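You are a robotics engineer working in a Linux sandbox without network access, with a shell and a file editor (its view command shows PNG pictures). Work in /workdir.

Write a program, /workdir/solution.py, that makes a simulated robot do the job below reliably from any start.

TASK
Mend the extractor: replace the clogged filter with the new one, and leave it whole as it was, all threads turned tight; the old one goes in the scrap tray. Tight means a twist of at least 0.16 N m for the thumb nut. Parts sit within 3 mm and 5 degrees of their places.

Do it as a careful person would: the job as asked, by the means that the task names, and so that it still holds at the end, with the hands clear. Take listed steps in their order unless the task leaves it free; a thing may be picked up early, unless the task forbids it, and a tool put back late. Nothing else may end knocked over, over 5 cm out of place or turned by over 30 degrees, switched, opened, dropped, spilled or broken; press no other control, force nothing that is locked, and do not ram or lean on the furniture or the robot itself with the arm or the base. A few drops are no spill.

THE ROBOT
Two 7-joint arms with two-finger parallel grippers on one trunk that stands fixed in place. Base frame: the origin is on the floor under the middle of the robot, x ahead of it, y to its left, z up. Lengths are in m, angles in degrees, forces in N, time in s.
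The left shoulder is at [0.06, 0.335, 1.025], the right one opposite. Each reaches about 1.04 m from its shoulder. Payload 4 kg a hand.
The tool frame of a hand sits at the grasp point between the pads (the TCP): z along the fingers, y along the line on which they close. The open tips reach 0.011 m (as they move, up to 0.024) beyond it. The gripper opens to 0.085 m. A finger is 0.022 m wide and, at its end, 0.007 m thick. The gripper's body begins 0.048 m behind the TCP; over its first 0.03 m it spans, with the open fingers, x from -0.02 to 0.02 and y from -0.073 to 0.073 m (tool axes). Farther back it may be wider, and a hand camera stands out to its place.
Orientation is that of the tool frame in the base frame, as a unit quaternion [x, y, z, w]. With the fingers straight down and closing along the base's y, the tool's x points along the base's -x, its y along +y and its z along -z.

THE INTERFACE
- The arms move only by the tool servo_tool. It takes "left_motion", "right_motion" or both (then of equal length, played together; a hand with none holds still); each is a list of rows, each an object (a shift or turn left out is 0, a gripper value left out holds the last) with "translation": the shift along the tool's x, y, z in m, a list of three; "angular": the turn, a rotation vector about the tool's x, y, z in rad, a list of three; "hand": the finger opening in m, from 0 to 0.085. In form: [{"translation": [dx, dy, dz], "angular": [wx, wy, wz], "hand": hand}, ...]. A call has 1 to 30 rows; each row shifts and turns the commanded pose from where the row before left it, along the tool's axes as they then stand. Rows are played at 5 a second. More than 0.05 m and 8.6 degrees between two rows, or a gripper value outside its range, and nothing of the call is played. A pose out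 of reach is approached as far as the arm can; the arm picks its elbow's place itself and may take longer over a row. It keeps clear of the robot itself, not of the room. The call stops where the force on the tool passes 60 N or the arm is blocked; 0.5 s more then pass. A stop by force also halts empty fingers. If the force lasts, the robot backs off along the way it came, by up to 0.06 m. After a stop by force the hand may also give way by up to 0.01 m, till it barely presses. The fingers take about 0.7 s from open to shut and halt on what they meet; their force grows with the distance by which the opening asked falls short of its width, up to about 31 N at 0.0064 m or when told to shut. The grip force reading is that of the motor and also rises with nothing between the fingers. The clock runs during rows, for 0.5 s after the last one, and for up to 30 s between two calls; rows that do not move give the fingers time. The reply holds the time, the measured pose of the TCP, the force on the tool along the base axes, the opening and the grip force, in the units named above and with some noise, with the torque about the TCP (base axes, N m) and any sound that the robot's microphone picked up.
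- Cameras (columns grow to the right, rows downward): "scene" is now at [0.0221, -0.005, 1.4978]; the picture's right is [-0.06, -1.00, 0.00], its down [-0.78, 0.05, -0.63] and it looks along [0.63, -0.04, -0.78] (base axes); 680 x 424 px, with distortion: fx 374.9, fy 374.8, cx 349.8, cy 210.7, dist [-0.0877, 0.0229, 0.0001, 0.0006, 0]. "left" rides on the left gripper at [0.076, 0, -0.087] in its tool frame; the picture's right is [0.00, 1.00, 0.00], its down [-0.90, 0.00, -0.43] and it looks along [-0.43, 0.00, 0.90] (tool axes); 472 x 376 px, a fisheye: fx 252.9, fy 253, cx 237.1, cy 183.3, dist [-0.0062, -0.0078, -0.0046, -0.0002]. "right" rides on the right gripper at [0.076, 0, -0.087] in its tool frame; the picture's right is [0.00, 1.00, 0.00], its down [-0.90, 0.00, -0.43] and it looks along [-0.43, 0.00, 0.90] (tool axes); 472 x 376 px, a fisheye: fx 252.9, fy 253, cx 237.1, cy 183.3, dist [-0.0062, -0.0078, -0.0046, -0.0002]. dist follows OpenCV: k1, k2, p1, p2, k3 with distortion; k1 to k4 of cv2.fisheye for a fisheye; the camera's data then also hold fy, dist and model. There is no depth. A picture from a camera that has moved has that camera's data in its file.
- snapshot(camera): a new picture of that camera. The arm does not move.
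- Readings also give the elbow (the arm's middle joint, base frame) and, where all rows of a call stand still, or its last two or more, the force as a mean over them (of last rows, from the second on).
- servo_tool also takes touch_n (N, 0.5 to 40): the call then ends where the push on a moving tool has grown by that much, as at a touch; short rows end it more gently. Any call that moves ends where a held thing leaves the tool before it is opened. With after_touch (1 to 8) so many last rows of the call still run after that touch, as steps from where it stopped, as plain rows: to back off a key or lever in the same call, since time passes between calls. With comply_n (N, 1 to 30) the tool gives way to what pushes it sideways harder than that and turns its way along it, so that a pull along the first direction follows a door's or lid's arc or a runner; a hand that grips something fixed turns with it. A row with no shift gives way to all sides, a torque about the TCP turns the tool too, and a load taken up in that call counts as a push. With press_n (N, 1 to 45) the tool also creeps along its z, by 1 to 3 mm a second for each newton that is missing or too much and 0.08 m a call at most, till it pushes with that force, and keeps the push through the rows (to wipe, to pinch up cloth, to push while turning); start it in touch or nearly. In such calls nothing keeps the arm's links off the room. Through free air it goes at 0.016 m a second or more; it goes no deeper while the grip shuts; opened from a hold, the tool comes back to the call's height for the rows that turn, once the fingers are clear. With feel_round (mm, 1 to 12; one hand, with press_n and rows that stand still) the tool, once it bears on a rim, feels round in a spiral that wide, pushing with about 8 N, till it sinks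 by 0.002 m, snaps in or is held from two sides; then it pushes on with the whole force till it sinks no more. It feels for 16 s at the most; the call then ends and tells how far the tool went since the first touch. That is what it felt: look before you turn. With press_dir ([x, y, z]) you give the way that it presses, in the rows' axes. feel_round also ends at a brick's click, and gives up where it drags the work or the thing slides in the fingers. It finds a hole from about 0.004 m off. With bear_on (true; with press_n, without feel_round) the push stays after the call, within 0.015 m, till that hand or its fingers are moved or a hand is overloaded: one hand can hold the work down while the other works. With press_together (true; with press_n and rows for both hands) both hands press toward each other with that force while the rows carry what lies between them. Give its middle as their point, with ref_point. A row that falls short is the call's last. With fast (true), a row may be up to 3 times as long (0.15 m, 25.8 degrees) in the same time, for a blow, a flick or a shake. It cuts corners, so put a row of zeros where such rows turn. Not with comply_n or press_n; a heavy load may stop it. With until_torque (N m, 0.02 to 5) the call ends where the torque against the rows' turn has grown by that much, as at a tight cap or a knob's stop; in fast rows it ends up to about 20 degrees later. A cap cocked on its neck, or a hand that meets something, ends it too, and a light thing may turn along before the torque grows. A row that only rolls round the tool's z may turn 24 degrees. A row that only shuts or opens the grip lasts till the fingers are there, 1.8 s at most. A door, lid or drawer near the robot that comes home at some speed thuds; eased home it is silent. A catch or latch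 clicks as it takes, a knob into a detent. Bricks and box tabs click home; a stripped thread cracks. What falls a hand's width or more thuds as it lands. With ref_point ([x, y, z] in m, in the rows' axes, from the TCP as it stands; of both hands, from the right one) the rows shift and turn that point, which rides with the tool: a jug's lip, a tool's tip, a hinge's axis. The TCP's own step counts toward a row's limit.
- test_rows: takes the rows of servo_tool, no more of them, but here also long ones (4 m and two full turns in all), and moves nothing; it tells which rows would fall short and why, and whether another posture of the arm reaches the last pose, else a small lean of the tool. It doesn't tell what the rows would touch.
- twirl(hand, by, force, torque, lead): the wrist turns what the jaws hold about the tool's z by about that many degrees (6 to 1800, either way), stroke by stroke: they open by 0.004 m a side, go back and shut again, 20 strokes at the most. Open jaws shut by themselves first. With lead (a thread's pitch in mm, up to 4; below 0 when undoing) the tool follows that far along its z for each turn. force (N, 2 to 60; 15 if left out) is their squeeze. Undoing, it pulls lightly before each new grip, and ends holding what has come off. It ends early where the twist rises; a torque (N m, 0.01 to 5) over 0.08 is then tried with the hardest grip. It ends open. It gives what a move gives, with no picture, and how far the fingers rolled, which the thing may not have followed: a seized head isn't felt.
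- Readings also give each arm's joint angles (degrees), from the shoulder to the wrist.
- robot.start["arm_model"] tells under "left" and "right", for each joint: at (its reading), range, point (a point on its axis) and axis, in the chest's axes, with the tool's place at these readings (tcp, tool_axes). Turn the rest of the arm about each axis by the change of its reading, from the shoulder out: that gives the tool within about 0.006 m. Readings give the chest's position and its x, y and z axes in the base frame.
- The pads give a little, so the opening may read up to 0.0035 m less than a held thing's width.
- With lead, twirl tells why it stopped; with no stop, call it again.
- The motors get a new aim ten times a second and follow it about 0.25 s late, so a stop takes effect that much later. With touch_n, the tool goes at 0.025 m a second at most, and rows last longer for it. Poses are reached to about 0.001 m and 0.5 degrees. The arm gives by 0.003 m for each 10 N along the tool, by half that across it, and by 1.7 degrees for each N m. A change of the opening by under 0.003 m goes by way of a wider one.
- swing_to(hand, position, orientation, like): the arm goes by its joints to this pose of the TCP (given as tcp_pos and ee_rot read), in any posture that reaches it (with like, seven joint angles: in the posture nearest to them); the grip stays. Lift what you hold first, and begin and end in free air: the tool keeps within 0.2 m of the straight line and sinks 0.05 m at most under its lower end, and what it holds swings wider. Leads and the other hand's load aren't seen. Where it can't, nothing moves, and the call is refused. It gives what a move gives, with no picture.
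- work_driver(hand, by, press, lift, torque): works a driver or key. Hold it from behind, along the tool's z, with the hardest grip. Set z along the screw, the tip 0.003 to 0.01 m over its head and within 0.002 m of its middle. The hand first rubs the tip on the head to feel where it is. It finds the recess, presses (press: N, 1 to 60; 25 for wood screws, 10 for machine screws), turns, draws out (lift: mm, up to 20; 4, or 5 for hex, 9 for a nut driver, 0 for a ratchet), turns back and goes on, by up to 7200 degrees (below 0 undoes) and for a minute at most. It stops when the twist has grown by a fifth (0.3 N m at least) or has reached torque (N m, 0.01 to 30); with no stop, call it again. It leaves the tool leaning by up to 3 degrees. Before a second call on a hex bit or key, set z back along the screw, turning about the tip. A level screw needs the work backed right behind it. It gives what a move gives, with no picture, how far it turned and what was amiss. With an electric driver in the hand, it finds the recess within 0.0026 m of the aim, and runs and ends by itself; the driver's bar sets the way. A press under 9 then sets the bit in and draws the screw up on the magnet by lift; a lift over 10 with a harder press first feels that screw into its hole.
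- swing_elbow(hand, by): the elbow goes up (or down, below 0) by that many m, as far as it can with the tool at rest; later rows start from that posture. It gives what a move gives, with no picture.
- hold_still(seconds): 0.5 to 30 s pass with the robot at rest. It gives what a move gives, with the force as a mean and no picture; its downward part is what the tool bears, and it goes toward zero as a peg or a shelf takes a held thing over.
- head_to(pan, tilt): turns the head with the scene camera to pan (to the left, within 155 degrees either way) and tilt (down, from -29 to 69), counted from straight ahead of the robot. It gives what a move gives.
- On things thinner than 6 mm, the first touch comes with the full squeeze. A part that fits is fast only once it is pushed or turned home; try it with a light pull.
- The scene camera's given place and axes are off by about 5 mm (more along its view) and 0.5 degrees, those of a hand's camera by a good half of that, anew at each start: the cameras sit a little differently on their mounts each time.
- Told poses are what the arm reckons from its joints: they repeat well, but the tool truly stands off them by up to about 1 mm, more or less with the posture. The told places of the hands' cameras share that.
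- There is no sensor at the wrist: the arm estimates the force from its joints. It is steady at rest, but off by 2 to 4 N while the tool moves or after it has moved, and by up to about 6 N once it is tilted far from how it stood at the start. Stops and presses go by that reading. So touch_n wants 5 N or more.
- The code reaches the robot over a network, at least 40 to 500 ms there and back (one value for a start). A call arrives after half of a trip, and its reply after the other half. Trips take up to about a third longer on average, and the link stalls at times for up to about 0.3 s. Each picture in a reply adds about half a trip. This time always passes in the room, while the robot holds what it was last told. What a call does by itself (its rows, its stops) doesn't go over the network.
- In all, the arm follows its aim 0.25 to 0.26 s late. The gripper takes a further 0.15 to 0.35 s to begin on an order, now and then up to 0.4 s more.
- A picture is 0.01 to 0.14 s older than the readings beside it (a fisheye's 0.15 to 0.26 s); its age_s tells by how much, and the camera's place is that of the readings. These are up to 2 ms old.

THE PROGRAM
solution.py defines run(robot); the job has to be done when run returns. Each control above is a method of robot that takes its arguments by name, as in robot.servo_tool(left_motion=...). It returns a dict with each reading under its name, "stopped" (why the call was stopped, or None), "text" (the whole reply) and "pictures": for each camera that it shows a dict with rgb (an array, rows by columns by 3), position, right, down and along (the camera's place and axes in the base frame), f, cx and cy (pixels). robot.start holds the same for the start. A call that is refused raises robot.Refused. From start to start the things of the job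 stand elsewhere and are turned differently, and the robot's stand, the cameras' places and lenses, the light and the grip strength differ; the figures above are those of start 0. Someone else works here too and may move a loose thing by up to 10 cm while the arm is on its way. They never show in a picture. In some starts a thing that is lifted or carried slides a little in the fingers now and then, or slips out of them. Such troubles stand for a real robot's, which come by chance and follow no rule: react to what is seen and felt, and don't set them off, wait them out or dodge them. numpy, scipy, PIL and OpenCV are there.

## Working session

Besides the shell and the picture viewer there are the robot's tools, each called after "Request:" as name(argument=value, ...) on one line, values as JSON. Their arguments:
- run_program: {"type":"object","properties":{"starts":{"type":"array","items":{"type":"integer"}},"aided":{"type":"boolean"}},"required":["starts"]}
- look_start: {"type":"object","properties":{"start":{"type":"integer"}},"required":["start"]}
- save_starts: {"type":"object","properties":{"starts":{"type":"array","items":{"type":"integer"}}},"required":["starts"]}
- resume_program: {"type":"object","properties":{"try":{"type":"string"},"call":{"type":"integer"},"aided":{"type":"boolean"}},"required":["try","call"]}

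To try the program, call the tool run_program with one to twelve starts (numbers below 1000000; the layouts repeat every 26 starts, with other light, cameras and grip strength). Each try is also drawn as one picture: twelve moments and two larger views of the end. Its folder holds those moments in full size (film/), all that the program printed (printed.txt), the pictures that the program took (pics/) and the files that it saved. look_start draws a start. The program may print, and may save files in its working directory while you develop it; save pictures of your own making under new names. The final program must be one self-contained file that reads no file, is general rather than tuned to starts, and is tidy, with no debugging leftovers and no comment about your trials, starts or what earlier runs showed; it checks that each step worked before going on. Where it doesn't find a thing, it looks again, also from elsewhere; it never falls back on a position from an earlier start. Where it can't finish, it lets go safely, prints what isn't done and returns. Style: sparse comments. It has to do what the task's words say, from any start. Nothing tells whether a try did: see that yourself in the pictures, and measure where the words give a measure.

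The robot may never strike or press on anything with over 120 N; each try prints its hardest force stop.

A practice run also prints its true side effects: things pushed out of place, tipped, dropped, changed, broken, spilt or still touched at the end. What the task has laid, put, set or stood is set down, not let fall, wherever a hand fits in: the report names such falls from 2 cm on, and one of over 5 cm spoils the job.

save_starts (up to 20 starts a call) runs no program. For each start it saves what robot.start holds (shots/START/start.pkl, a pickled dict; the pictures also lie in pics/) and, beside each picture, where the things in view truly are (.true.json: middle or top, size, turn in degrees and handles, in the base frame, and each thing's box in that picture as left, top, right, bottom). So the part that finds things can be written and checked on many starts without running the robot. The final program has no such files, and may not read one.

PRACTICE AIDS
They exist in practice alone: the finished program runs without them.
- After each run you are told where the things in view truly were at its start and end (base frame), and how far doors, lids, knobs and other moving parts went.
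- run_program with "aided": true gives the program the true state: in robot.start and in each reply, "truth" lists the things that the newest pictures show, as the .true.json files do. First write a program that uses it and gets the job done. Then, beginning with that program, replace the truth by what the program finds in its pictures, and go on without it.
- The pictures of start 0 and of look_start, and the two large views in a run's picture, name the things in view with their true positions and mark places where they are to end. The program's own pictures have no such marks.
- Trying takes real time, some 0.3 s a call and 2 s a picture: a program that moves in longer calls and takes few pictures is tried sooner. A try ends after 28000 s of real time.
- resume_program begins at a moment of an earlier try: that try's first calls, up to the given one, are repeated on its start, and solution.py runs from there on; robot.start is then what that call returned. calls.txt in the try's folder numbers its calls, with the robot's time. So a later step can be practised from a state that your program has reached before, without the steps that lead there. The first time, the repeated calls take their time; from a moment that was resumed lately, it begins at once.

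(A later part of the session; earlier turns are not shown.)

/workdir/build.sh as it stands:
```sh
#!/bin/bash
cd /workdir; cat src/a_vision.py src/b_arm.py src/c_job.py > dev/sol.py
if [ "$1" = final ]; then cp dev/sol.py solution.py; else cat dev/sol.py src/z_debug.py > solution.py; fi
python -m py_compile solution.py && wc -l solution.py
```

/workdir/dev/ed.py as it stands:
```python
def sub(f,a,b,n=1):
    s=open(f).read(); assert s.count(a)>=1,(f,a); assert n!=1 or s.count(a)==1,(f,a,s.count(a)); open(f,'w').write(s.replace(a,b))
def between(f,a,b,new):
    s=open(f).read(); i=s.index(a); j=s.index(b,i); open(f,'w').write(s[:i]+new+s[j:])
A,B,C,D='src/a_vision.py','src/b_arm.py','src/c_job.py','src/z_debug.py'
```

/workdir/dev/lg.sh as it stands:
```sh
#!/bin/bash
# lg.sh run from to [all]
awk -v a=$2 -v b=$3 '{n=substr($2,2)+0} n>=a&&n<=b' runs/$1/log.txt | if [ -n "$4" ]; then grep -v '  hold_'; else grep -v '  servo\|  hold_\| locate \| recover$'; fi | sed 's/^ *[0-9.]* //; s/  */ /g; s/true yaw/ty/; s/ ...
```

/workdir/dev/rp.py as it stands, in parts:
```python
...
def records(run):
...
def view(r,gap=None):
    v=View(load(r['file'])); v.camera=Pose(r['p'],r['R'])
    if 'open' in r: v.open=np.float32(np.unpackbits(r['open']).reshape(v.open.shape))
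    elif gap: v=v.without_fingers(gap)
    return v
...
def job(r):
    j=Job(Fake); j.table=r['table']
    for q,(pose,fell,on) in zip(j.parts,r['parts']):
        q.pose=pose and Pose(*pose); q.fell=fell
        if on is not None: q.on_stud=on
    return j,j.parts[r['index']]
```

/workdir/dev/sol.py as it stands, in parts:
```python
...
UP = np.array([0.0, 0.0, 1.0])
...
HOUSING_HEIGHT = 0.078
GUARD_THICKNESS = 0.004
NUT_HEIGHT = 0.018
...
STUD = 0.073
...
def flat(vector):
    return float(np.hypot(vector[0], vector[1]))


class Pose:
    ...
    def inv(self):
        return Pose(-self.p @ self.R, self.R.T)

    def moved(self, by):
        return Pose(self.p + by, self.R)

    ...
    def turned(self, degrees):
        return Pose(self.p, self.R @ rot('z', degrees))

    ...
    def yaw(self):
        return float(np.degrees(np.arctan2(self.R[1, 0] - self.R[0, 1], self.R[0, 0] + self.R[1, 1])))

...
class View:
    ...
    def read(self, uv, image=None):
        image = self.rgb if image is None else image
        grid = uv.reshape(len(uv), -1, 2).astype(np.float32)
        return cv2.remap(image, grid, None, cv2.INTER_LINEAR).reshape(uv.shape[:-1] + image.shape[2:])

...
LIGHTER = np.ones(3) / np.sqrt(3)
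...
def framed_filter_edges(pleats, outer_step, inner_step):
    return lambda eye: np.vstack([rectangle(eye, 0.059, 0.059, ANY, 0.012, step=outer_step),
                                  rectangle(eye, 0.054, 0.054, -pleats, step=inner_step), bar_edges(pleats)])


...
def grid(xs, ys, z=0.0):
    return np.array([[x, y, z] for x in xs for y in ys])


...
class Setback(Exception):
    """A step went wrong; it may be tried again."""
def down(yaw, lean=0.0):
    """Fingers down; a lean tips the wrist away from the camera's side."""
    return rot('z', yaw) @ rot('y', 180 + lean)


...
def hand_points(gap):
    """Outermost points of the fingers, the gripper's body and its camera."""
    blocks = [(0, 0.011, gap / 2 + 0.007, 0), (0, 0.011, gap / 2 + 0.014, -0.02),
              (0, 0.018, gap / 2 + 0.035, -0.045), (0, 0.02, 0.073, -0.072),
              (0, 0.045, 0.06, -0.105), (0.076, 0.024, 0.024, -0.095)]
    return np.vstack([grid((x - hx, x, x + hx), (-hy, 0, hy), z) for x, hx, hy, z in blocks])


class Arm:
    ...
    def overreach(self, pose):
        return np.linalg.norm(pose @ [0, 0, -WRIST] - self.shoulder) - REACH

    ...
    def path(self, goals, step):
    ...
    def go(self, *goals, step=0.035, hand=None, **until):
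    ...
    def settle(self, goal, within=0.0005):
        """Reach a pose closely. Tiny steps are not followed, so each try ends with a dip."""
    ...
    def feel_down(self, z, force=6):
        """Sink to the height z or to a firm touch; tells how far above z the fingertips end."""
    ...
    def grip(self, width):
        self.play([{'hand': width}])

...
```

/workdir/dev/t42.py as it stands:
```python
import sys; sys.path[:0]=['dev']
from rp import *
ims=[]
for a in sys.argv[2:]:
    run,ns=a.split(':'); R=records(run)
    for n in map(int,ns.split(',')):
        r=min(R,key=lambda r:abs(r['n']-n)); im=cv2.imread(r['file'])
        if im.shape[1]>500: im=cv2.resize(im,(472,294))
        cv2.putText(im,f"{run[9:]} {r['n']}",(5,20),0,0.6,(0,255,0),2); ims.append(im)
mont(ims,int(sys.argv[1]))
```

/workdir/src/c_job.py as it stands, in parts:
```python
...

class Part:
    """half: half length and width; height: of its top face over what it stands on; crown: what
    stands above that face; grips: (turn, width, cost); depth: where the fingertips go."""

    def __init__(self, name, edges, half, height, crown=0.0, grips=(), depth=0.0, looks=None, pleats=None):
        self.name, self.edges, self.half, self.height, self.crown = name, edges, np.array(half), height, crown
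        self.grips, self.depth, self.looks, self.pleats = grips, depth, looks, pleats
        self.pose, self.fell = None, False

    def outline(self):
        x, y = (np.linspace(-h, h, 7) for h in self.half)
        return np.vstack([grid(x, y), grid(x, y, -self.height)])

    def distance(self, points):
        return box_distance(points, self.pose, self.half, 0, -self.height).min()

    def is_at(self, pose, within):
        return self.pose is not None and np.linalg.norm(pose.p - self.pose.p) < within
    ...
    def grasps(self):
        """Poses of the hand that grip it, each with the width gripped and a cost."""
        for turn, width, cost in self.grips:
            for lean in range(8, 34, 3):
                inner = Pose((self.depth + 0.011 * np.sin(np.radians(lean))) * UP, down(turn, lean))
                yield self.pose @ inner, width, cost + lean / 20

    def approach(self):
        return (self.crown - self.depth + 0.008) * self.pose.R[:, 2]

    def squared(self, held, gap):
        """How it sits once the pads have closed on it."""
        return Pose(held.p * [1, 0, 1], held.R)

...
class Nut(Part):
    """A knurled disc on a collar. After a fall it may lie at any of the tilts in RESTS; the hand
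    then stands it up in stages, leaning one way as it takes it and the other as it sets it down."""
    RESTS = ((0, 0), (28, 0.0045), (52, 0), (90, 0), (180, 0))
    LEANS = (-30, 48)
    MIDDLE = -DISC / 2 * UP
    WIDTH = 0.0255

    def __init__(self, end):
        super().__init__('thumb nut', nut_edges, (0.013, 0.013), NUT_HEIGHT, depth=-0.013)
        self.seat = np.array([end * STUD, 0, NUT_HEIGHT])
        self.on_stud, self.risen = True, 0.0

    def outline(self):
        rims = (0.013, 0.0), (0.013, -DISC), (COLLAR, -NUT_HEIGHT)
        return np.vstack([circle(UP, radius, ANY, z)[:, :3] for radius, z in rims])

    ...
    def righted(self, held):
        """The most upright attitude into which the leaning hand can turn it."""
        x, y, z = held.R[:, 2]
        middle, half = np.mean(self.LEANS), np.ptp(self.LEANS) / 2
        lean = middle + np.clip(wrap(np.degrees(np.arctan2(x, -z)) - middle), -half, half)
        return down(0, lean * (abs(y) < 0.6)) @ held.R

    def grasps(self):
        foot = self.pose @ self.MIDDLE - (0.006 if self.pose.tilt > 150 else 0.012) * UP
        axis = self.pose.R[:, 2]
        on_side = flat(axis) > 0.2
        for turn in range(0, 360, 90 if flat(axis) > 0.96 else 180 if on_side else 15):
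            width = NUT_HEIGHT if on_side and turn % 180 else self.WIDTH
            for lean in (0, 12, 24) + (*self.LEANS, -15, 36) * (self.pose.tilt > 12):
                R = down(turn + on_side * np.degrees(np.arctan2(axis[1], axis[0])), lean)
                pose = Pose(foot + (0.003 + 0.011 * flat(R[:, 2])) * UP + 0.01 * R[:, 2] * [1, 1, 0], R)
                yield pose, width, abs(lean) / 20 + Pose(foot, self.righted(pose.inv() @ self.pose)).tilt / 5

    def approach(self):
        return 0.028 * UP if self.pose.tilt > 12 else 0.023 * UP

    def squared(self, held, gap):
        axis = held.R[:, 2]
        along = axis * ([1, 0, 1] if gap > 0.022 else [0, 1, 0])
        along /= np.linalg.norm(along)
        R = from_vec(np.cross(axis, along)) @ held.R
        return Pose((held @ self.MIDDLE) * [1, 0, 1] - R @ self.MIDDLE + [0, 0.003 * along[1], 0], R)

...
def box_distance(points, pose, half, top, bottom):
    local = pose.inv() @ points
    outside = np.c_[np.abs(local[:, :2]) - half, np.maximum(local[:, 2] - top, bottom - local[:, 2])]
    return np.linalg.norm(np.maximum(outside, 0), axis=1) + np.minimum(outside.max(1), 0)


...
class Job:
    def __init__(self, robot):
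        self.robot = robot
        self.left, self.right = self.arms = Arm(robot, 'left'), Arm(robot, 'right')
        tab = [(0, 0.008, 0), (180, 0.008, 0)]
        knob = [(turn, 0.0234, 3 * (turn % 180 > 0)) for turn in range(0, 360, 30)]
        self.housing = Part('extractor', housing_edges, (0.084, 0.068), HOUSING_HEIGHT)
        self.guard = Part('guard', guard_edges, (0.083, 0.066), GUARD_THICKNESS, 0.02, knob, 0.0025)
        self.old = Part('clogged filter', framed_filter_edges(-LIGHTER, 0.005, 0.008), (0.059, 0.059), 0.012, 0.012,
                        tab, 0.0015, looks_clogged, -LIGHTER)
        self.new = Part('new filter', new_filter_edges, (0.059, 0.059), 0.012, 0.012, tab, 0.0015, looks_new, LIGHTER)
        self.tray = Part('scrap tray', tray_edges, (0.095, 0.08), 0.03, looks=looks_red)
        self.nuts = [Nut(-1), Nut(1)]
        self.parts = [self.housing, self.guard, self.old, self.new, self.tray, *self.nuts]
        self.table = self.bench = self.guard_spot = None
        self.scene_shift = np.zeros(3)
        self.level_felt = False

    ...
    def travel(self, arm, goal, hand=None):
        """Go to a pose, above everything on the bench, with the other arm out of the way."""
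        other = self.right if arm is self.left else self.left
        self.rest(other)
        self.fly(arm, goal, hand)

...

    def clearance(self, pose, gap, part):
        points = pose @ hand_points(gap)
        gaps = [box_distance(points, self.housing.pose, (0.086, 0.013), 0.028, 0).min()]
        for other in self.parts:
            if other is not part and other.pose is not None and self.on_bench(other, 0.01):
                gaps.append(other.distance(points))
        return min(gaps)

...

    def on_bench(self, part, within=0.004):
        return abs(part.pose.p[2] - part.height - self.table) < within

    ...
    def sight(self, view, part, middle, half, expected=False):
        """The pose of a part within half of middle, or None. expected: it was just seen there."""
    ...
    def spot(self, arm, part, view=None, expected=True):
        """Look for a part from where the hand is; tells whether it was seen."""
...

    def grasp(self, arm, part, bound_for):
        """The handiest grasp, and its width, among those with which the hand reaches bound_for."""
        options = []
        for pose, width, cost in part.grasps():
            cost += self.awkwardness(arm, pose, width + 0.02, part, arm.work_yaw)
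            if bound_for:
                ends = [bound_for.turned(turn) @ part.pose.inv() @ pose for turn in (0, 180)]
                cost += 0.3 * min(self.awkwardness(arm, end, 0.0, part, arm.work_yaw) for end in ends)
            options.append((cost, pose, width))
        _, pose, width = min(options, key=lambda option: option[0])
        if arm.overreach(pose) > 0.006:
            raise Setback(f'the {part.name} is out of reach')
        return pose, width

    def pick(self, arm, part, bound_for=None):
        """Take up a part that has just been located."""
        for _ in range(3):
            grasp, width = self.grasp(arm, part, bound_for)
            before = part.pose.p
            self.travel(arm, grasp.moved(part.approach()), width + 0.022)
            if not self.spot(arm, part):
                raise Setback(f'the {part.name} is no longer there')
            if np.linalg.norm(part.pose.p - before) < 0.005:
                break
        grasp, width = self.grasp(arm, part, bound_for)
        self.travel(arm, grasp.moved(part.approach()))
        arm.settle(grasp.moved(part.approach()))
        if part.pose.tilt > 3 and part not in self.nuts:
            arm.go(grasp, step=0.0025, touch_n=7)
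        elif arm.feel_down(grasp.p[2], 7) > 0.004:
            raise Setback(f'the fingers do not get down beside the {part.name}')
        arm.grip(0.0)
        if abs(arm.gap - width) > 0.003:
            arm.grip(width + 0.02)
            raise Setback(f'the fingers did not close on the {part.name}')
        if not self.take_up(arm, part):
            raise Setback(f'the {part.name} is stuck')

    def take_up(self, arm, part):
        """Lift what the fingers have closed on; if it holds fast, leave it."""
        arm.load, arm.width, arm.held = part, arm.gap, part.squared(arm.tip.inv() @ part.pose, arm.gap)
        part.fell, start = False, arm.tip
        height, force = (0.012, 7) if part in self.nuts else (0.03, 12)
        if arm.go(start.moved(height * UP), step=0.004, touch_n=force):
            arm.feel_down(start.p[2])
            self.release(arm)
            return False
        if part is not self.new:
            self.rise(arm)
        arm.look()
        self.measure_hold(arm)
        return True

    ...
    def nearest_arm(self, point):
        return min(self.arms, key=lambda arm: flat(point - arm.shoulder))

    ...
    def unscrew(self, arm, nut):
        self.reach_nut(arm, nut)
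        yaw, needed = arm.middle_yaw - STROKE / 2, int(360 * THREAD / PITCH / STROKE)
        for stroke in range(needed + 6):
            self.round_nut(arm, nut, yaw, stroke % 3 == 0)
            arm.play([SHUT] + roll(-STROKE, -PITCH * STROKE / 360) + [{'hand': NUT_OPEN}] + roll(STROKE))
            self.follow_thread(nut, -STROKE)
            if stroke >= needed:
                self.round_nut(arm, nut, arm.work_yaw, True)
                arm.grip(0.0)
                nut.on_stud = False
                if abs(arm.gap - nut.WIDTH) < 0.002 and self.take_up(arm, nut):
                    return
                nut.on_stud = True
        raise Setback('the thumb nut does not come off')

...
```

Request:
run_program(starts=[12,15,21,23], aided=true)

```text
start 12: the program ran to its end; ended at 1035 s after 516 calls; force stops 0; side effects: fx nut0 on the floor; picture: runs/021_start12/film.png
truly, at the start (base frame, m): new filter middle [0.641, -0.327, 0.752], turned -80.0 degrees; filter guard middle [0.598, -0.105, 0.83], turned -90.0 degrees; thumb nut middle [0.598, -0.032, 0.831], turned -90.0 degrees; thumb nut middle [0.598, -0.178, 0.831], turned -90.0 degrees; clogged filter middle [0.598, -0.105, 0.804], turned -90.0 degrees; scrap top [0.577, 0.078, 0.744], turned -92.0 degrees; scrap tray middle [0.577, 0.078, 0.755], turned -92.0 degrees; fume extractor middle [0.598, -0.105, 0.787], turned -90.0 degrees; green lead middle [0.473, 0.372, 0.742]; pink mailer left inner wall middle [0.548, -0.54, 0.741], turned to -0.0 degrees (shut 90.0, open 0.0); red lead middle [0.573, 0.372, 0.742]; pink mailer left wall top middle [0.548, -0.57, 0.741], turned to -0.0 degrees (shut 90.0, open 0.0)
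truly, at the end (base frame, m): new filter middle [0.641, -0.327, 0.752], turned -80.0 degrees; filter guard middle [0.598, -0.106, 0.83], turned -90.0 degrees; thumb nut middle [0.431, 0.138, 0.009], turned 90.0 degrees; thumb nut middle [0.747, -0.256, 0.749], turned -89.0 degrees; clogged filter middle [0.597, -0.105, 0.804], turned -90.0 degrees; scrap top [0.577, 0.078, 0.744], turned -92.0 degrees; fume extractor middle [0.597, -0.105, 0.787], turned -90.0 degrees; leaflet middle [0.894, -0.057, 0.873], turned -84.0 degrees; green lead middle [0.473, 0.372, 0.742]; green plug middle [0.451, 0.494, 0.746], turned -86.0 degrees; green plug middle [0.495, 0.494, 0.746], turned -98.0 degrees; red plug middle [0.551, 0.494, 0.746], turned -82.0 degrees; red lead middle [0.573, 0.372, 0.742]; red plug middle [0.595, 0.494, 0.746], turned -96.0 degrees; pink mailer left inner wall middle [0.548, -0.54, 0.741], turned to -0.0 degrees (shut 90.0, open 0.0); pink mailer left lid wing middle [0.707, -0.617, 0.741], turned to 0.0 degrees (shut 90.0, open 0.0)
truly, parts that move: pink mailer left inner wall turns from 90 (shut) to 0 (open) degrees: -0 at the start, -0 to -0 on the way, -0 at the end; pink mailer left wall top turns from 90 (shut) to 0 (open) degrees: -0 at the start, -0 to -0 on the way, -0 at the end; pink mailer left front ear turns from 90 (shut) to 0 (open) degrees: -0 at the start, -0 to -0 on the way, -0 at the end; pink mailer left outer wall turns from 90 (shut) to 0 (open) degrees: -0 at the start, -0 to -0 on the way, -0 at the end; pink mailer left back ear turns from 90 (shut) to 0 (open) degrees: 0 at the start, 0 to 0 on the way, 0 at the end; pink mailer front wall turns from 90 (shut) to 0 (open) degrees: 0 at the start, 0 to 0 on the way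, 0 at the end; pink mailer left lid wing turns from 90 (shut) to 0 (open) degrees: 0 at the start, 0 to 0 on the way, 0 at the end
Done: find the parts.
Done: calibrate the right camera.
Done: calibrate the left camera.
Done: off.
DROP 0 here lean 11 from [-112.0, 49.7, 34.0] -> [([-166.2, 243.2, -808.0], 180)]
  trouble the thumb nut is not to be seen
  trouble the thumb nut is not to be seen
  trouble the thumb nut is not to be seen
   False False 78 s []
Done: off.
DROP 1 here lean 18 from [149.0, -155.0, 27.5] -> [([-166.1, 243.2, -807.9], 180), ([120.9, -104.8, -67.9], 180)]
   True False 94 s [([150.9, -155.8, -67.9], 0)]
DROP 2 edge lean 0 from [9.4, -79.9, 72.1] -> [([-166.1, 243.2, -807.9], 180), ([48.9, -110.8, -67.9], 180)]
   True False 106 s [([150.9, -157.8, -67.9], 0)]
DROP 3 guard lean 6 from [-27.6, -12.9, 73.8] -> [([-166.1, 243.2, -807.9], 180), ([-29.1, -11.8, 12.1], 28)]
   True False 53 s [([149.9, -149.8, -67.9], 0)]
DROP 4 edge lean 9 from [-29.4, -97.0, 73.2] -> [([-166.1, 243.2, -807.9], 180), ([-28.1, -133.8, -67.9], 0)]
  trouble the thumb nut slipped out of the fingers
   True False 123 s [([147.9, -155.8, -67.9], 0)]
DROP 5 guard lean -13 from [-40.1, 21.5, 72.3] -> [([-166.1, 243.2, -807.9], 180), ([-39.1, 17.2, 14.1], 0)]
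   True False 37 s [([149.9, -150.8, -67.9], 0)]

start 15: the program ran to its end; ended at 887 s after 483 calls; force stops 0; side effects: none; picture: runs/021_start15/film.png
truly, at the start (base frame, m): new filter middle [0.718, -0.3, 0.752], turned -130.0 degrees; filter guard middle [0.698, -0.055, 0.83], turned -90.0 degrees; thumb nut middle [0.698, 0.018, 0.831], turned -90.0 degrees; thumb nut middle [0.698, -0.128, 0.831], turned -90.0 degrees; clogged filter middle [0.698, -0.055, 0.804], turned -90.0 degrees; scrap top [0.632, 0.147, 0.744], turned -94.0 degrees; fume extractor middle [0.698, -0.055, 0.787], turned -90.0 degrees; pink mailer left inner wall middle [0.648, -0.49, 0.741], turned to -0.0 degrees (shut 90.0, open 0.0); scrap tray middle [0.632, 0.147, 0.755], turned -94.0 degrees; pink mailer left wall top middle [0.648, -0.52, 0.741], turned to -0.0 degrees (shut 90.0, open 0.0); pink mailer left front ear middle [0.57, -0.56, 0.741], turned to -0.0 degrees (shut 90.0, open 0.0); pink mailer left outer wall middle [0.648, -0.551, 0.741], turned to -0.0 degrees (shut 90.0, open 0.0)
truly, at the end (base frame, m): new filter middle [0.718, -0.3, 0.752], turned -130.0 degrees; filter guard middle [0.698, -0.055, 0.83], turned -90.0 degrees; thumb nut middle [0.698, 0.018, 0.831], turned -90.0 degrees; thumb nut middle [0.72, -0.132, 0.831], turned -34.0 degrees; clogged filter middle [0.698, -0.055, 0.804], turned -90.0 degrees; scrap top [0.632, 0.147, 0.744], turned -94.0 degrees; fume extractor middle [0.698, -0.055, 0.787], turned -90.0 degrees; green lead middle [0.573, 0.422, 0.742]; scrap tray middle [0.632, 0.147, 0.755], turned -94.0 degrees; leaflet middle [1.057, -0.167, 0.873], turned -91.0 degrees; green plug middle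 [0.551, 0.544, 0.746], turned -86.0 degrees; green plug middle [0.595, 0.544, 0.746], turned -98.0 degrees; red lead middle [0.673, 0.422, 0.742]; red plug middle [0.651, 0.544, 0.746], turned -82.0 degrees; pink mailer left inner wall middle [0.648, -0.49, 0.741], turned to -0.0 degrees (shut 90.0, open 0.0); red plug middle [0.695, 0.544, 0.746], turned -96.0 degrees
truly, parts that move: pink mailer left inner wall turns from 90 (shut) to 0 (open) degrees: -0 at the start, -0 to -0 on the way, -0 at the end; pink mailer left wall top turns from 90 (shut) to 0 (open) degrees: -0 at the start, -0 to -0 on the way, -0 at the end; pink mailer left front ear turns from 90 (shut) to 0 (open) degrees: -0 at the start, -0 to -0 on the way, -0 at the end; pink mailer left outer wall turns from 90 (shut) to 0 (open) degrees: -0 at the start, -0 to -0 on the way, -0 at the end; pink mailer front wall turns from 90 (shut) to 0 (open) degrees: 0 at the start, 0 to 0 on the way, 0 at the end; pink mailer left back ear turns from 90 (shut) to 0 (open) degrees: 0 at the start, 0 to 0 on the way, 0 at the end; pink mailer left lid wing turns from 90 (shut) to 0 (open) degrees: 0 at the start, 0 to 0 on the way, 0 at the end; pink mailer back wall turns from 90 (shut) to 0 (open) degrees: -0 at the start, -0 to -0 on the way, -0 at the end
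Done: find the parts.
Done: calibrate the right camera.
Done: calibrate the left camera.
Done: off.
DROP 0 here lean -14 from [-35.7, -136.5, 52.4] -> [([-33.3, -171.3, -65.5], 90)]
   True False 49 s [([-30.3, -147.3, -69.5], 0)]
DROP 1 here lean 18 from [-28.0, -147.4, 69.7] -> [([-194.3, -17.3, -69.5], 180)]
  trouble the thumb nut slipped out of the fingers
  trouble the thumb nut is no longer there
   True False 184 s [([-35.3, -142.3, -69.5], 0)]
DROP 2 here lean 16 from [-34.4, -143.3, 24.0] -> [([-39.3, -116.3, -69.5], 180)]
   True False 86 s [([-31.3, -145.3, -69.5], 0)]
DROP 3 guard lean 8 from [-31.0, -34.7, 70.3] -> [([-31.3, -36.3, 12.5], 0)]
   True False 43 s [([-35.3, -142.3, -69.5], 0)]
DROP 4 here lean 23 from [-32.6, -143.8, 32.3] -> [([-23.3, -153.3, -65.5], 90)]
   True False 84 s [([-36.3, -143.3, -69.5], 0)]
DROP 5 edge lean 6 from [21.8, -68.1, 69.8] -> [([21.7, -77.3, 12.5], 0)]
  trouble the fingers do not get down beside the thumb nut
  trouble the fingers do not get down beside the thumb nut
  trouble the fingers do not get down beside the thumb nut
   False False 48 s [([21.7, -77.3, 12.5], 0)]

start 21: the program ran to its end; ended at 276 s after 109 calls; force stops 0; side effects: none; picture: runs/021_start21/film.png
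truly, at the start (base frame, m): new filter middle [0.557, -0.276, 0.752], turned -35.0 degrees; filter guard middle [0.598, -0.055, 0.83], turned -90.0 degrees; thumb nut middle [0.598, 0.018, 0.831], turned -90.0 degrees; thumb nut middle [0.598, -0.128, 0.831], turned -90.0 degrees; clogged filter middle [0.598, -0.055, 0.804], turned -90.0 degrees; scrap top [0.589, 0.173, 0.744], turned -88.0 degrees; fume extractor middle [0.598, -0.055, 0.787], turned -90.0 degrees; scrap tray middle [0.589, 0.173, 0.755], turned -88.0 degrees; pink mailer left inner wall middle [0.548, -0.49, 0.741], turned to -0.0 degrees (shut 90.0, open 0.0); green lead middle [0.473, 0.422, 0.742]; pink mailer left wall top middle [0.548, -0.52, 0.741], turned to -0.0 degrees (shut 90.0, open 0.0); red lead middle [0.573, 0.422, 0.742]; pink mailer left outer wall middle [0.548, -0.551, 0.741], turned to -0.0 degrees (shut 90.0, open 0.0); pink mailer left front ear middle [0.47, -0.559, 0.741], turned to -0.0 degrees (shut 90.0, open 0.0)
truly, at the end (base frame, m): new filter middle [0.557, -0.276, 0.752], turned -35.0 degrees; filter guard middle [0.598, -0.056, 0.83], turned -90.0 degrees; thumb nut middle [0.598, 0.017, 0.831], turned -90.0 degrees; thumb nut middle [0.659, -0.154, 0.753], turned -21.0 degrees; clogged filter middle [0.598, -0.056, 0.804], turned -90.0 degrees; scrap top [0.589, 0.173, 0.744], turned -88.0 degrees; fume extractor middle [0.598, -0.056, 0.787], turned -90.0 degrees; leaflet middle [0.899, -0.02, 0.873], turned -87.0 degrees; green lead middle [0.473, 0.422, 0.742]; green plug middle [0.451, 0.544, 0.746], turned -86.0 degrees; red lead middle [0.573, 0.422, 0.742]; green plug middle [0.495, 0.544, 0.746], turned -98.0 degrees; red plug middle [0.551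, 0.544, 0.746], turned -82.0 degrees; red plug middle [0.595, 0.544, 0.746], turned -96.0 degrees; scrap tray middle [0.589, 0.173, 0.755], turned -88.0 degrees; pink mailer left inner wall middle [0.548, -0.49, 0.741], turned to -0.0 degrees (shut 90.0, open 0.0)
truly, parts that move: pink mailer left inner wall turns from 90 (shut) to 0 (open) degrees: -0 at the start, -0 to -0 on the way, -0 at the end; pink mailer left wall top turns from 90 (shut) to 0 (open) degrees: -0 at the start, -0 to -0 on the way, -0 at the end; pink mailer left outer wall turns from 90 (shut) to 0 (open) degrees: -0 at the start, -0 to -0 on the way, -0 at the end; pink mailer left front ear turns from 90 (shut) to 0 (open) degrees: -0 at the start, -0 to -0 on the way, -0 at the end; pink mailer left back ear turns from 90 (shut) to 0 (open) degrees: 0 at the start, 0 to 0 on the way, 0 at the end; pink mailer front wall turns from 90 (shut) to 0 (open) degrees: 0 at the start, 0 to 0 on the way, 0 at the end
Done: find the parts.
Done: calibrate the right camera.
Done: calibrate the left camera.
Done: off.
DROP 0 here lean 15 from [52.3, -153.8, 37.7] -> [([61.3, -99.1, -65.8], 90)]
  trouble the right hand met something on its way down
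  trouble the right hand met something on its way down
  trouble the right hand met something on its way down
   False False 38 s [([61.3, -99.1, -65.8], 90)]

start 23: the program ran to its end; ended at 631 s after 260 calls; force stops 0; side effects: fx nut0 on the floor; picture: runs/021_start23/film.png
truly, at the start (base frame, m): new filter middle [0.715, -0.133, 0.752], turned 107.0 degrees; filter guard middle [0.698, 0.095, 0.83], turned -90.0 degrees; thumb nut middle [0.698, 0.168, 0.831], turned -90.0 degrees; thumb nut middle [0.698, 0.022, 0.831], turned -90.0 degrees; clogged filter middle [0.698, 0.095, 0.804], turned -90.0 degrees; scrap top [0.641, 0.321, 0.744], turned -93.0 degrees; scrap tray middle [0.641, 0.321, 0.755], turned -93.0 degrees; pink mailer left inner wall middle [0.648, -0.34, 0.741], turned to -0.0 degrees (shut 90.0, open 0.0); fume extractor middle [0.698, 0.095, 0.787], turned -90.0 degrees; pink mailer left wall top middle [0.648, -0.37, 0.741], turned to -0.0 degrees (shut 90.0, open 0.0); pink mailer left front ear middle [0.57, -0.41, 0.741], turned to -0.0 degrees (shut 90.0, open 0.0); pink mailer left outer wall middle [0.648, -0.401, 0.741], turned to -0.0 degrees (shut 90.0, open 0.0); green lead middle [0.573, 0.572, 0.742]; pink mailer left back ear middle [0.726, -0.41, 0.741], turned to 0.0 degrees (shut 90.0, open 0.0)
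truly, at the end (base frame, m): new filter middle [0.715, -0.133, 0.752], turned 107.0 degrees; filter guard middle [0.698, 0.095, 0.83], turned -90.0 degrees; thumb nut middle [0.499, 0.141, 0.009], turned -78.0 degrees; thumb nut middle [0.974, -0.329, 0.753], turned -43.0 degrees; clogged filter middle [0.698, 0.095, 0.804], turned -90.0 degrees; scrap top [0.641, 0.321, 0.744], turned -93.0 degrees; fume extractor middle [0.698, 0.095, 0.787], turned -90.0 degrees; leaflet middle [0.995, 0.028, 0.873], turned -69.0 degrees; pink mailer left front ear middle [0.57, -0.41, 0.741], turned to -0.0 degrees (shut 90.0, open 0.0); pink mailer front wall middle [0.569, -0.515, 0.741], turned to 0.0 degrees (shut 90.0, open 0.0); scrap tray middle [0.641, 0.321, 0.755], turned -93.0 degrees; pink mailer left outer wall middle [0.648, -0.401, 0.741], turned to -0.0 degrees (shut 90.0, open 0.0); pink mailer left wall top middle [0.648, -0.37, 0.741], turned to -0.0 degrees (shut 90.0, open 0.0); pink mailer left inner wall middle [0.648, -0.34, 0.741], turned to -0.0 degrees (shut 90.0, open 0.0); pink mailer middle [0.648, -0.515, 0.741], turned -90.0 degrees; pink mailer right front ear middle [0.57, -0.621, 0.741], turned to -0.0 degrees (shut 90.0, open 0.0)
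truly, parts that move: pink mailer left inner wall turns from 90 (shut) to 0 (open) degrees: -0 at the start, -0 to -0 on the way, -0 at the end; pink mailer left wall top turns from 90 (shut) to 0 (open) degrees: -0 at the start, -0 to -0 on the way, -0 at the end; pink mailer left front ear turns from 90 (shut) to 0 (open) degrees: -0 at the start, -0 to -0 on the way, -0 at the end; pink mailer left outer wall turns from 90 (shut) to 0 (open) degrees: -0 at the start, -0 to -0 on the way, -0 at the end; pink mailer left back ear turns from 90 (shut) to 0 (open) degrees: 0 at the start, 0 to 0 on the way, 0 at the end; pink mailer front wall turns from 90 (shut) to 0 (open) degrees: 0 at the start, 0 to 0 on the way, 0 at the end; pink mailer right front ear turns from 90 (shut) to 0 (open) degrees: -0 at the start, -0 to -0 on the way, -0 at the end
Done: find the parts.
Done: calibrate the left camera.
Done: calibrate the right camera.
Done: off.
DROP 0 here lean -4 from [-114.4, 72.7, 55.1] -> [([-199.2, 46.3, -810.5], 180)]
  trouble the thumb nut is not to be seen
  trouble the thumb nut is not to be seen
  trouble the thumb nut is not to be seen
   False False 79 s []
Done: off.
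DROP 1 edge lean -8 from [-27.9, -88.3, 72.4] -> [([-199.3, 46.2, -810.8], 180), ([275.7, -423.8, -66.8], 90)]
  trouble the thumb nut is not to be seen
  trouble the thumb nut is not to be seen
  trouble the thumb nut is not to be seen
   False False 87 s []
```

```bash
cd /workdir && W=170 dev/lg.sh 021_start21 84 100 all; grep -h -B3 -A3 'slipped' runs/021_start1[25]/log.txt | cut -c1-150;  python dev/t42.py 3 021_start21:88,91 021_start15:470
```

```text
#84 servo r 10 [649.9, -205.1, 841.6] q3,7 -56.8 61.2 f [0.1, -0.1, 0.3] tz 0.02 gap 0.04 0.0 [('heard', 'thud')]
#84 recover
#85 servo r 3 [649.9, -205.2, 876.5] q3,7 -59.4 60.9 f [-0.4, 0.9, -0.6] tz -0.1 gap 0.04 0.0 
#86 servo r 11 [420.2, -401.1, 999.7] q3,7 -75.2 73.6 f [0.2, 0.3, 0.4] tz 0.09 gap 0.04 0.1 
#88 DROP 0 here lean 15 from [52.3, -153.8, 37.7] -> [([61.3, -99.1, -65.8], 90)]
#88 find_nut nut
#88 locate right nut
#89 servo r 11 [650.5, -218.1, 877.1] q3,7 -56.0 60.1 f [0.1, -0.7, -1.1] tz 0.06 gap 0.0851 0.0 
#91 sight nut [662.3, -146.0, 753.5] y67.3 t89.0 ['0.88/1.00'] others ['0.60', '0.59'] 23 ERR [-0.1, -0.3, 0.3] ty -21.0 tilt 90
#92 servo r 3 [662.7, -179.8, 876.1] q3,7 -56.0 57.7 f [-0.3, 0.2, -0.7] tz 0.17 gap 0.0851 0.1 
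#94 sight nut [662.0, -146.3, 753.3] y68.0 t92.2 ['0.68/1.00'] others ['0.57', '0.54'] 34 ERR [-0.4, -0.6, 0.7] ty -21.0 tilt 90
#94 pick right nut
#95 servo r 7 [659.1, -154.6, 876.8] q3,7 -38.3 36.2 f [0.4, 0.5, 0.2] tz -0.02 gap 0.0472 0.0 
#96 servo r 12 {'touch_n': 12} [658.6, -155.2, 822.7] q3,7 -37.3 33.3 f [-0.9, 0.4, 1.9] tz 0.16 gap 0.0477 1.1 row 8 : touch 
#96 !! pick Setback('the right hand met something on its way down')
#96 recover
#97 servo r 4 [658.1, -154.8, 876.3] q3,7 -36.8 35.9 f [0.1, 0.3, -0.3] tz 0.08 gap 0.0472 0.0 
#97 find_nut nut
#97 locate right nut
#98 servo r 7 [662.1, -180.3, 876.4] q3,7 -54.3 58.5 f [-0.3, -1.4, -0.1] tz 0.08 gap 0.0851 0.0 
#100 sight nut [662.3, -146.1, 753.3] y67.8 t91.7 ['0.69/1.00'] others ['0.56', '0.53'] 34 ERR [-0.1, -0.4, 0.6] ty -21.0 tilt 90
#100 pick right nut
 866.4 #418 set_down right [745.5, -255.5, 757.1] y-104.8 t0.0 
 866.4 #418 hover right [745.5, -255.5, 757.1] y-104.8 t0.0 
 870.3 #419     servo r 14  [745.2, -253.0, 779.6] q3,7 -17.1 87.0 f [0.7, 0.3, -1.3] tz 0.05 gap 0.0109 1.8  
 870.3 #419 !! hover Setback('the thumb nut slipped out of the fingers')
 870.3 #419 recover
 871.9 #420     servo r 1  [745.2, -252.8, 779.6] q3,7 -17.1 87.0 f [0.9, -0.3, -1.2] tz 0.04 gap 0.0248 0.2  
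 873.8 #421     servo r 6  [744.9, -252.8, 875.3] q3,7 -17.3 85.7 f [-0.3, 0.0, -1.3] tz -0.07 gap 0.0248 0.1  
--
 387.8 #179 take_up right thumb nut
 389.4 #180     servo r 5 {'touch_n': 7} [542.9, -121.8, 762.0] q3,7 -19.7 31.2 f [-0.9, 0.9, -0.8] tz -0.04 gap 0.0252 34.9  
 391.4 #181     servo r 7  [542.8, -121.5, 874.9] q3,7 -22.2 36.7 f [-0.4, 0.2, -0.1] tz -0.04 gap 0.0 18.1  [('heard', 'thud')]
 391.4 #181 !! take_up Setback('the thumb nut slipped out of the fingers')
 391.4 #181 recover
 392.6 #182     servo r 1  [542.9, -121.5, 874.8] q3,7 -22.2 36.7 f [-0.2, 0.3, 0.2] tz -0.06 gap 0.0139 0.1  
 392.6 #182 find_nut thumb nut
```

View /workdir/dev/m.png

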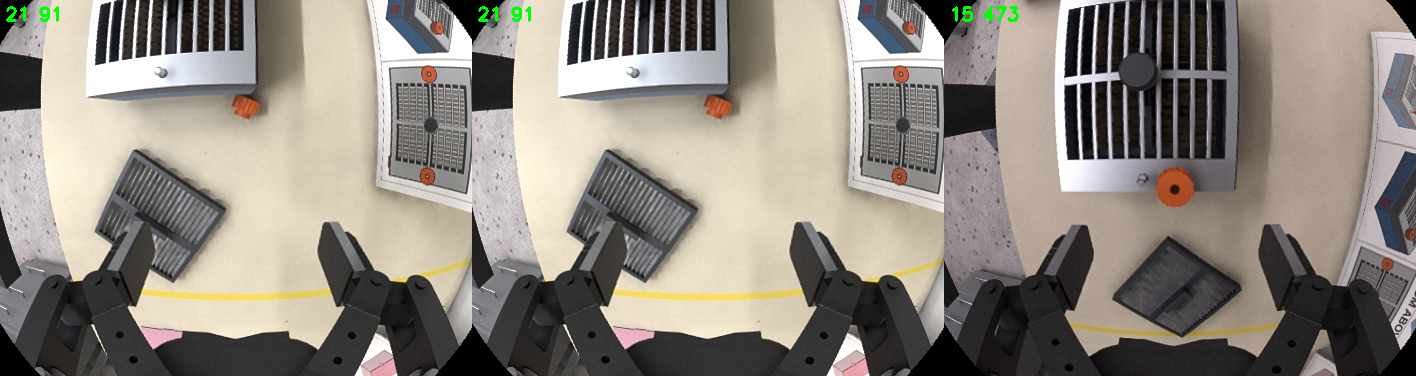

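```bash
cd /workdir && python - <<'E'
import sys; sys.path[:0]=['dev']
from ed import *
sub(B,"grid((x - hx, x, x + hx), (-hy, 0, hy), z)","grid((x - hx, x, x + hx), (-hy, -gap / 2, gap / 2, hy), z)")
between(C,'class Part:','    def outline(self):','''class Part:
    """half: half length and width; height: of its top face over what it stands on; crown: what
    stands above that face; width and depth: of the grip; grips: its turns, each with a cost."""

    def __init__(self, name, edges, half, height, crown=0.0, width=0.0, depth=0.0, grips=(), looks=None, pleats=None):
        self.name, self.edges, self.half, self.height, self.crown = name, edges, np.array(half), height, crown
        self.width, self.depth, self.grips, self.looks, self.pleats = width, depth, grips, looks, pleats
        self.pose, self.fell, self.failed_grasps = None, False, []

''')
sub(C,'''        """Poses of the hand that grip it, each with the width gripped and a cost."""
        for turn, width, cost in self.grips:''','''        """Poses of the hand that grip it, each with a cost."""
        for turn, cost in self.grips:''')
sub(C,'''                yield self.pose @ inner, width, cost + lean / 20
''','''                yield self.pose @ inner, cost + lean / 20

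    def fills(self, gap):
        return abs(gap - self.width) < 0.003
''')
sub(C,"    WIDTH = 0.0255\n","")
sub(C,"(0.013, 0.013), NUT_HEIGHT, depth=-0.013)","(0.013, 0.013), NUT_HEIGHT, width=0.0255, depth=-0.013)")
between(C,'''        axis = self.pose.R[:, 2]
        on_side''','''    def approach(self):
        return 0.028''','''        axis, tilted = self.pose.R[:, 2], self.pose.tilt > 12
        for turn in np.arange(0, 360, 15) + (flat(axis) > 0.2) * np.degrees(np.arctan2(axis[1], axis[0])):
            askew = abs(axis @ down(turn)[:, 1])
            for lean in (0, 12, 24) + (*self.LEANS, -15, 36) * tilted:
                R = down(turn, lean)
                pose = Pose(foot + (0.003 + 0.011 * flat(R[:, 2])) * UP + 0.01 * R[:, 2] * [1, 1, 0], R)
                tilt_left = Pose(foot, self.righted(pose.inv() @ self.pose)).tilt
                yield pose, abs(lean) / 20 + tilt_left / 10 + 10 * min(askew, 1 - askew ** 2)

    def fills(self, gap):
        return super().fills(gap) or (flat(self.pose.R[:, 2]) > 0.7 and abs(gap - NUT_HEIGHT) < 0.003)

''')
sub(C,"along /= np.linalg.norm(along)","along /= np.linalg.norm(along) + 1e-9")
between(C,"        tab = [(0, 0.008","        self.tray = Part(",'''        knob = {'crown': 0.02, 'width': 0.0234, 'depth': 0.0025,
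                'grips': [(turn, 3 * (turn % 180 > 0)) for turn in range(0, 360, 30)]}
        tab = {'crown': 0.012, 'width': 0.008, 'depth': 0.0015, 'grips': [(0, 0), (180, 0)]}
        self.housing = Part('extractor', housing_edges, (0.084, 0.068), HOUSING_HEIGHT)
        self.guard = Part('guard', guard_edges, (0.083, 0.066), GUARD_THICKNESS, **knob)
        self.old = Part('clogged filter', framed_filter_edges(-LIGHTER, 0.005, 0.008), (0.059, 0.059), 0.012,
                        looks=looks_clogged, pleats=-LIGHTER, **tab)
        self.new = Part('new filter', new_filter_edges, (0.059, 0.059), 0.012, looks=looks_new, pleats=LIGHTER, **tab)
''')
between(C,"    def clearance(self","    def on_bench(",'''    def crowding(self, pose, gap, part):
        """A cost for how near the hand comes to the things on the bench, the studs and the knob."""
        points = pose @ hand_points(gap)
        rooms = [box_distance(points - self.housing.pose.R @ [x, 0, 0], self.housing.pose, (half, half), 0.024, 0).min()
                 for x, half in ((-STUD, 0.005), (0, 0.012), (STUD, 0.005))]
        rooms += [other.distance(points) for other in self.parts if other is not part and other.pose is not None]
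        return sum(200 * max(0.012 - room, 0) + 20 * (room < 0.002) for room in rooms if room > -1)

    def awkwardness(self, arm, pose, gap, part, yaw):
        """A cost for a working pose of the hand: reach, wrist range, neighbours, turn from yaw."""
        heading = arm.heading(pose.R)
        lifted = pose.moved((min(self.carry - pose.p[2], 0.02 if part in self.nuts else 0.07)) * UP)
        cost = abs(heading - yaw) / 100 + 100 * (abs(heading - arm.middle_yaw) > 152)
        cost += 100 * (arm.overreach(pose) > 0.003) + 1000 * max(arm.overreach(lifted), 0)
        if pose.p[2] < self.table + 0.04 or (part in self.nuts and not arm.load):
            cost += self.crowding(pose, gap, part)
        return cost

''')
sub(C," for room in rooms if room > -1)"," for room in rooms)")
between(C,"    def grasp(self, arm","    def take_up(",'''    def grasp(self, arm, part, bound_for):
        """The handiest grasp among those with which the hand reaches bound_for."""
        options = []
        for pose, cost in part.grasps():
            cost += self.awkwardness(arm, pose, part.width + 0.02, part, arm.work_yaw)
            cost += sum(3 * abs(failed.R[:, 1] @ pose.R[:, 1]) ** 20 for failed in part.failed_grasps)
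            if bound_for:
                ends = [bound_for.turned(turn) @ part.pose.inv() @ pose for turn in (0, 180)]
                cost += 0.3 * min(self.awkwardness(arm, end, 0.0, part, arm.work_yaw) for end in ends)
            options.append((cost, pose))
        _, pose = min(options, key=lambda option: option[0])
        if arm.overreach(pose) > 0.006:
            raise Setback(f'the {part.name} is out of reach')
        return pose

    def pick(self, arm, part, bound_for=None):
        """Take up a part that has just been located."""
        grasp = self.grasp(arm, part, bound_for)
        try:
            for _ in range(3):
                before = part.pose.p
                self.travel(arm, grasp.moved(part.approach()), part.width + 0.022)
                if not self.spot(arm, part):
                    raise Setback(f'the {part.name} is no longer there')
                grasp = self.grasp(arm, part, bound_for)
                if np.linalg.norm(part.pose.p - before) < 0.005:
                    break
            self.close_on(arm, part, grasp)
        except Setback:
            part.failed_grasps.append(grasp)
            raise
        part.failed_grasps.clear()
        if not self.take_up(arm, part):
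            raise Setback(f'the {part.name} is stuck')

    def close_on(self, arm, part, grasp):
        self.travel(arm, grasp.moved(part.approach()))
        arm.settle(grasp.moved(part.approach()))
        if part.pose.tilt > 3 and part not in self.nuts:
            arm.go(grasp, step=0.0025, touch_n=7)
        elif arm.feel_down(grasp.p[2], 7) > 0.004:
            raise Setback(f'the fingers do not get down beside the {part.name}')
        arm.grip(0.0)
        if not part.fills(arm.gap):
            arm.grip(part.width + 0.02)
            raise Setback(f'the fingers did not close on the {part.name}')

''')
sub(C,"if abs(arm.gap - nut.WIDTH) < 0.002 and self.take_up","if abs(arm.gap - nut.width) < 0.002 and self.take_up")
E
./build.sh; grep -n 'clearance\|WIDTH' src/*.py; cat dev/t6.py | head -60
```

```text
1624 solution.py
import sys,pickle,time; sys.path[:0]=['dev']
from sol import *
from t1 import mont
class Fake:
    Refused=RuntimeError
ims=[]
for i in range(26):
    r=Fake(); r.start=pickle.load(open(f'shots/{i}/start.pkl','rb')); j=Job(r)
    j.overview=lambda pan=0: View(r.start['pictures']['scene'])
    try: j.survey()
    except Setback as e: print(i,e); continue
    j.nuts.sort(key=lambda n:-n.pose.p[1]); h=j.housing.pose.p
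    j.guard_spot=next(j.free_spots(j.right,j.guard),None); out=[]
    def aside(arm,part,bound=None):
        g,w=j.grasp(arm,part,bound); arm.load,arm.width,arm.held=part,w,g.inv()@part.pose
        def sd(a,t,turns): part.pose=t; return True
        j.set_down=sd; j.put_aside(arm); arm.load=None
        return '%s %s'%(arm.side[0],np.round((part.pose.p-h)[:2]*1000).astype(int).tolist())
    try:
        for n in j.nuts: a=j.nearest_arm(j.stud(n)); out.append(aside(a,n)); n.on_stud=False
        out.append(aside(j.right,j.guard))
        for part,b in ((j.new,j.filter_seat()),(j.guard,j.housing.pose)):
            g,w=j.grasp(j.right,part,b); out.append('(%d lean %d)'%(j.right.heading(g.R),180-g.tilt))
    except Setback as e: out.append(str(e))
    print(i,*out)
    P,free=j.bench; im=np.repeat(np.uint8(free)[...,None]*120,3,2)
    for p,c in ((j.guard,(255,255,255)),(j.nuts[0],(0,128,255)),(j.nuts[1],(0,128,255))):
        im[(box_distance(P.reshape(-1,3),p.pose,p.half,1,-1)<0).reshape(free.shape)]=c
    ims.append(im[::-1,::-1][20:-10].copy())
mont(ims,6)
```

```bash
cd /workdir && python - <<'E'
import sys; sys.path[:0]=['dev']
from ed import *
sub(C,"            cost += sum(3 * abs(failed.R[:, 1] @ pose.R[:, 1]) ** 20 for failed in part.failed_grasps)\n","")
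sub(C,'''            askew = abs(axis @ down(turn)[:, 1])
''','''            closing = down(turn)[:, 1]
            askew = abs(axis @ closing)
            cost = 10 * min(askew, 1 - askew ** 2) + sum(4 * (g.R[:, 1] @ closing) ** 20 for g in self.failed_grasps)
''')
sub(C,'''                tilt_left = Pose(foot, self.righted(pose.inv() @ self.pose)).tilt
                yield pose, abs(lean) / 20 + tilt_left / 10 + 10 * min(askew, 1 - askew ** 2)
''','''                yield pose, cost + abs(lean) / 20 + Pose(foot, self.righted(pose.inv() @ self.pose)).tilt / 5
''')
s=open('dev/t6.py').read().replace("g,w=j.grasp(arm,part,bound); arm.load,arm.width,arm.held=part,w,","g=j.grasp(arm,part,bound); arm.load,arm.width,arm.held=part,part.width,").replace("g,w=j.grasp(j.right","g=j.grasp(j.right")
open('dev/t6.py','w').write(s)
E
./build.sh; cat > dev/t49.py <<'E'
import sys; sys.path[:0]=['dev']
from rp import *
import time
for run,n in (('021_start21',94),('021_start15',473),('020_start0',228),('020_start0',371),('020_start16',299),('020_start0',150)):
    r=min([q for q in records(run) if q['part']=='thumb nut' and 'got' in q and q['got']],key=lambda r:abs(r['n']-n)); j,part=job(r); part.pose=Pose(*r['got'])
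    part.pose=j.sight(view(r),part,*r['args'])
    arm=j.nearest_arm(part.pose.p); ax=part.pose.R[:,2]
    print(run,n,np.round((part.pose.p-j.housing.pose.p)*1000),'tilt %.0f az %.0f'%(part.pose.tilt,np.degrees(np.arctan2(ax[1],ax[0]))),arm.side)
    for k in range(3):
        t=time.time(); g=j.grasp(arm,part,None); h=arm.heading(g.R); print('   yaw %.0f lean %.0f crowd %.1f left %.0f  %.2fs'%(h,np.degrees(np.arcsin(g.R[2,0])),j.crowding(g,0.045,part),Pose([0,0,0],part.righted(part.squared(g.inv()@part.pose,0.025))).tilt,time.time()-t)); part.failed_grasps.append(g)
E
python dev/t49.py; timeout 500 python dev/t6.py
```

```text
1624 solution.py
021_start21 94 [ 64. -91. -65.] tilt 92 az 68 right
   yaw -82 lean 12 crowd 1.9 left 57  0.07s
   yaw -82 lean 12 crowd 1.9 left 57  0.07s
   yaw -52 lean 12 crowd 2.2 left 59  0.06s
021_start15 473 [ 22. -77.  22.] tilt 0 az 9 right
   yaw -30 lean -0 crowd 2.9 left 0  0.03s
   yaw -165 lean -0 crowd 3.2 left 0  0.03s
   yaw -15 lean -0 crowd 2.9 left 0  0.03s
020_start0 228 [ 21. -51.  19.] tilt 29 az -5 right
   yaw -170 lean -0 crowd 26.5 left 0  0.07s
   yaw -140 lean 12 crowd 24.5 left 0  0.07s
   yaw -110 lean -0 crowd 23.6 left 1  0.07s
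020_start0 371 [ -83. -162.  -78.] tilt 180 az 117 right
   yaw -90 lean 48 crowd 0.0 left 102  0.07s
   yaw -225 lean -30 crowd 0.0 left 102  0.07s
   yaw -120 lean 48 crowd 0.2 left 102  0.06s
020_start16 299 [-121.   49.  -60.] tilt 47 az 165 left
   yaw 165 lean 24 crowd 0.0 left 0  0.07s
   yaw 165 lean 24 crowd 0.0 left 0  0.07s
   yaw -0 lean -0 crowd 0.0 left 0  0.06s
020_start0 150 [ 41. -35.  17.] tilt 91 az 88 left
   yaw 88 lean 48 crowd 2.9 left 13  0.06s
   yaw 88 lean 48 crowd 2.9 left 13  0.06s
   yaw 88 lean 48 crowd 2.9 left 13  0.06s
0 l [-116, 74] r [4, -134] r [-156, -94] (-134 lean 7) (-90 lean 8)
1 l [-116, 50] r [4, -134] r [-156, -150] (-47 lean 7) (-90 lean 8)
2 l [-116, 74] r [-116, -62] r [-140, -190] (-5 lean 8) (-90 lean 8)
3 l [-156, 82] r [20, -142] r [-148, -30] (-155 lean 7) (-90 lean 8)
4 l [-116, 66] r [20, -142] r [-140, -190] (-5 lean 8) (-90 lean 8)
5 l [-116, 74] r [4, -142] r [-124, -198] (-254 lean 7) (-90 lean 8)
6 l [-116, 74] r [4, -142] r [-156, -86] (-148 lean 7) (-90 lean 8)
7 l [-116, 74] r [-12, -142] r [-124, -198] (-232 lean 8) (-90 lean 8)
8 l [-116, 66] r [-28, -142] r [-156, -110] (-36 lean 8) (-90 lean 8)
9 l [-100, 122] r [52, -150] r [-156, -86] (-170 lean 7) (-90 lean 8)
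10 l [-116, 74] r [108, -254] r [-164, -102] (-131 lean 7) (-90 lean 8)
11 l [-68, 138] r [4, -134] r [-156, -150] (-88 lean 7) (-90 lean 8)
12 r [-116, 50] r [148, -150] r [-116, -206] (-80 lean 8) (-90 lean 8)
13 l [-116, 90] r [12, -134] r [-156, -38] (-107 lean 8) (-90 lean 8)
14 l [-116, 66] r [4, -326] r [-156, -70] (-148 lean 7) (-90 lean 8)
15 l [-116, 74] r [-36, -142] r [-148, -182] (-129 lean 7) (-90 lean 8)
16 l [-116, 50] l [-116, -62] r [-140, -190] (-171 lean 25) (-90 lean 26)
17 the extractor, the new filter and the scrap tray are not all to be seen
18 l [-116, 74] r [100, -158] r [-164, -70] (-129 lean 7) (-90 lean 8)
19 l [-116, 74] r [4, -142] r [-156, -94] (-116 lean 7) (-90 lean 8)
20 l [-108, 66] r [20, -142] r [-156, -54] (-34 lean 8) (-90 lean 8)
21 l [-116, 74] r [52, -150] r [-164, -70] (-34 lean 8) (-90 lean 8)
22 l [-116, 74] r [4, -134] r [-108, -198] (-220 lean 13) (-90 lean 13)
23 l [-116, 74] l [-116, -62] r [-140, -190] (-72 lean 23) (-90 lean 23)
24 l [-116, 74] r [-28, -142] r [-148, -182] (-144 lean 8) (-90 lean 8)
25 r [-116, 74] r [-116, -70] r [-116, -206] (-92 lean 8) (-90 lean 8)
```

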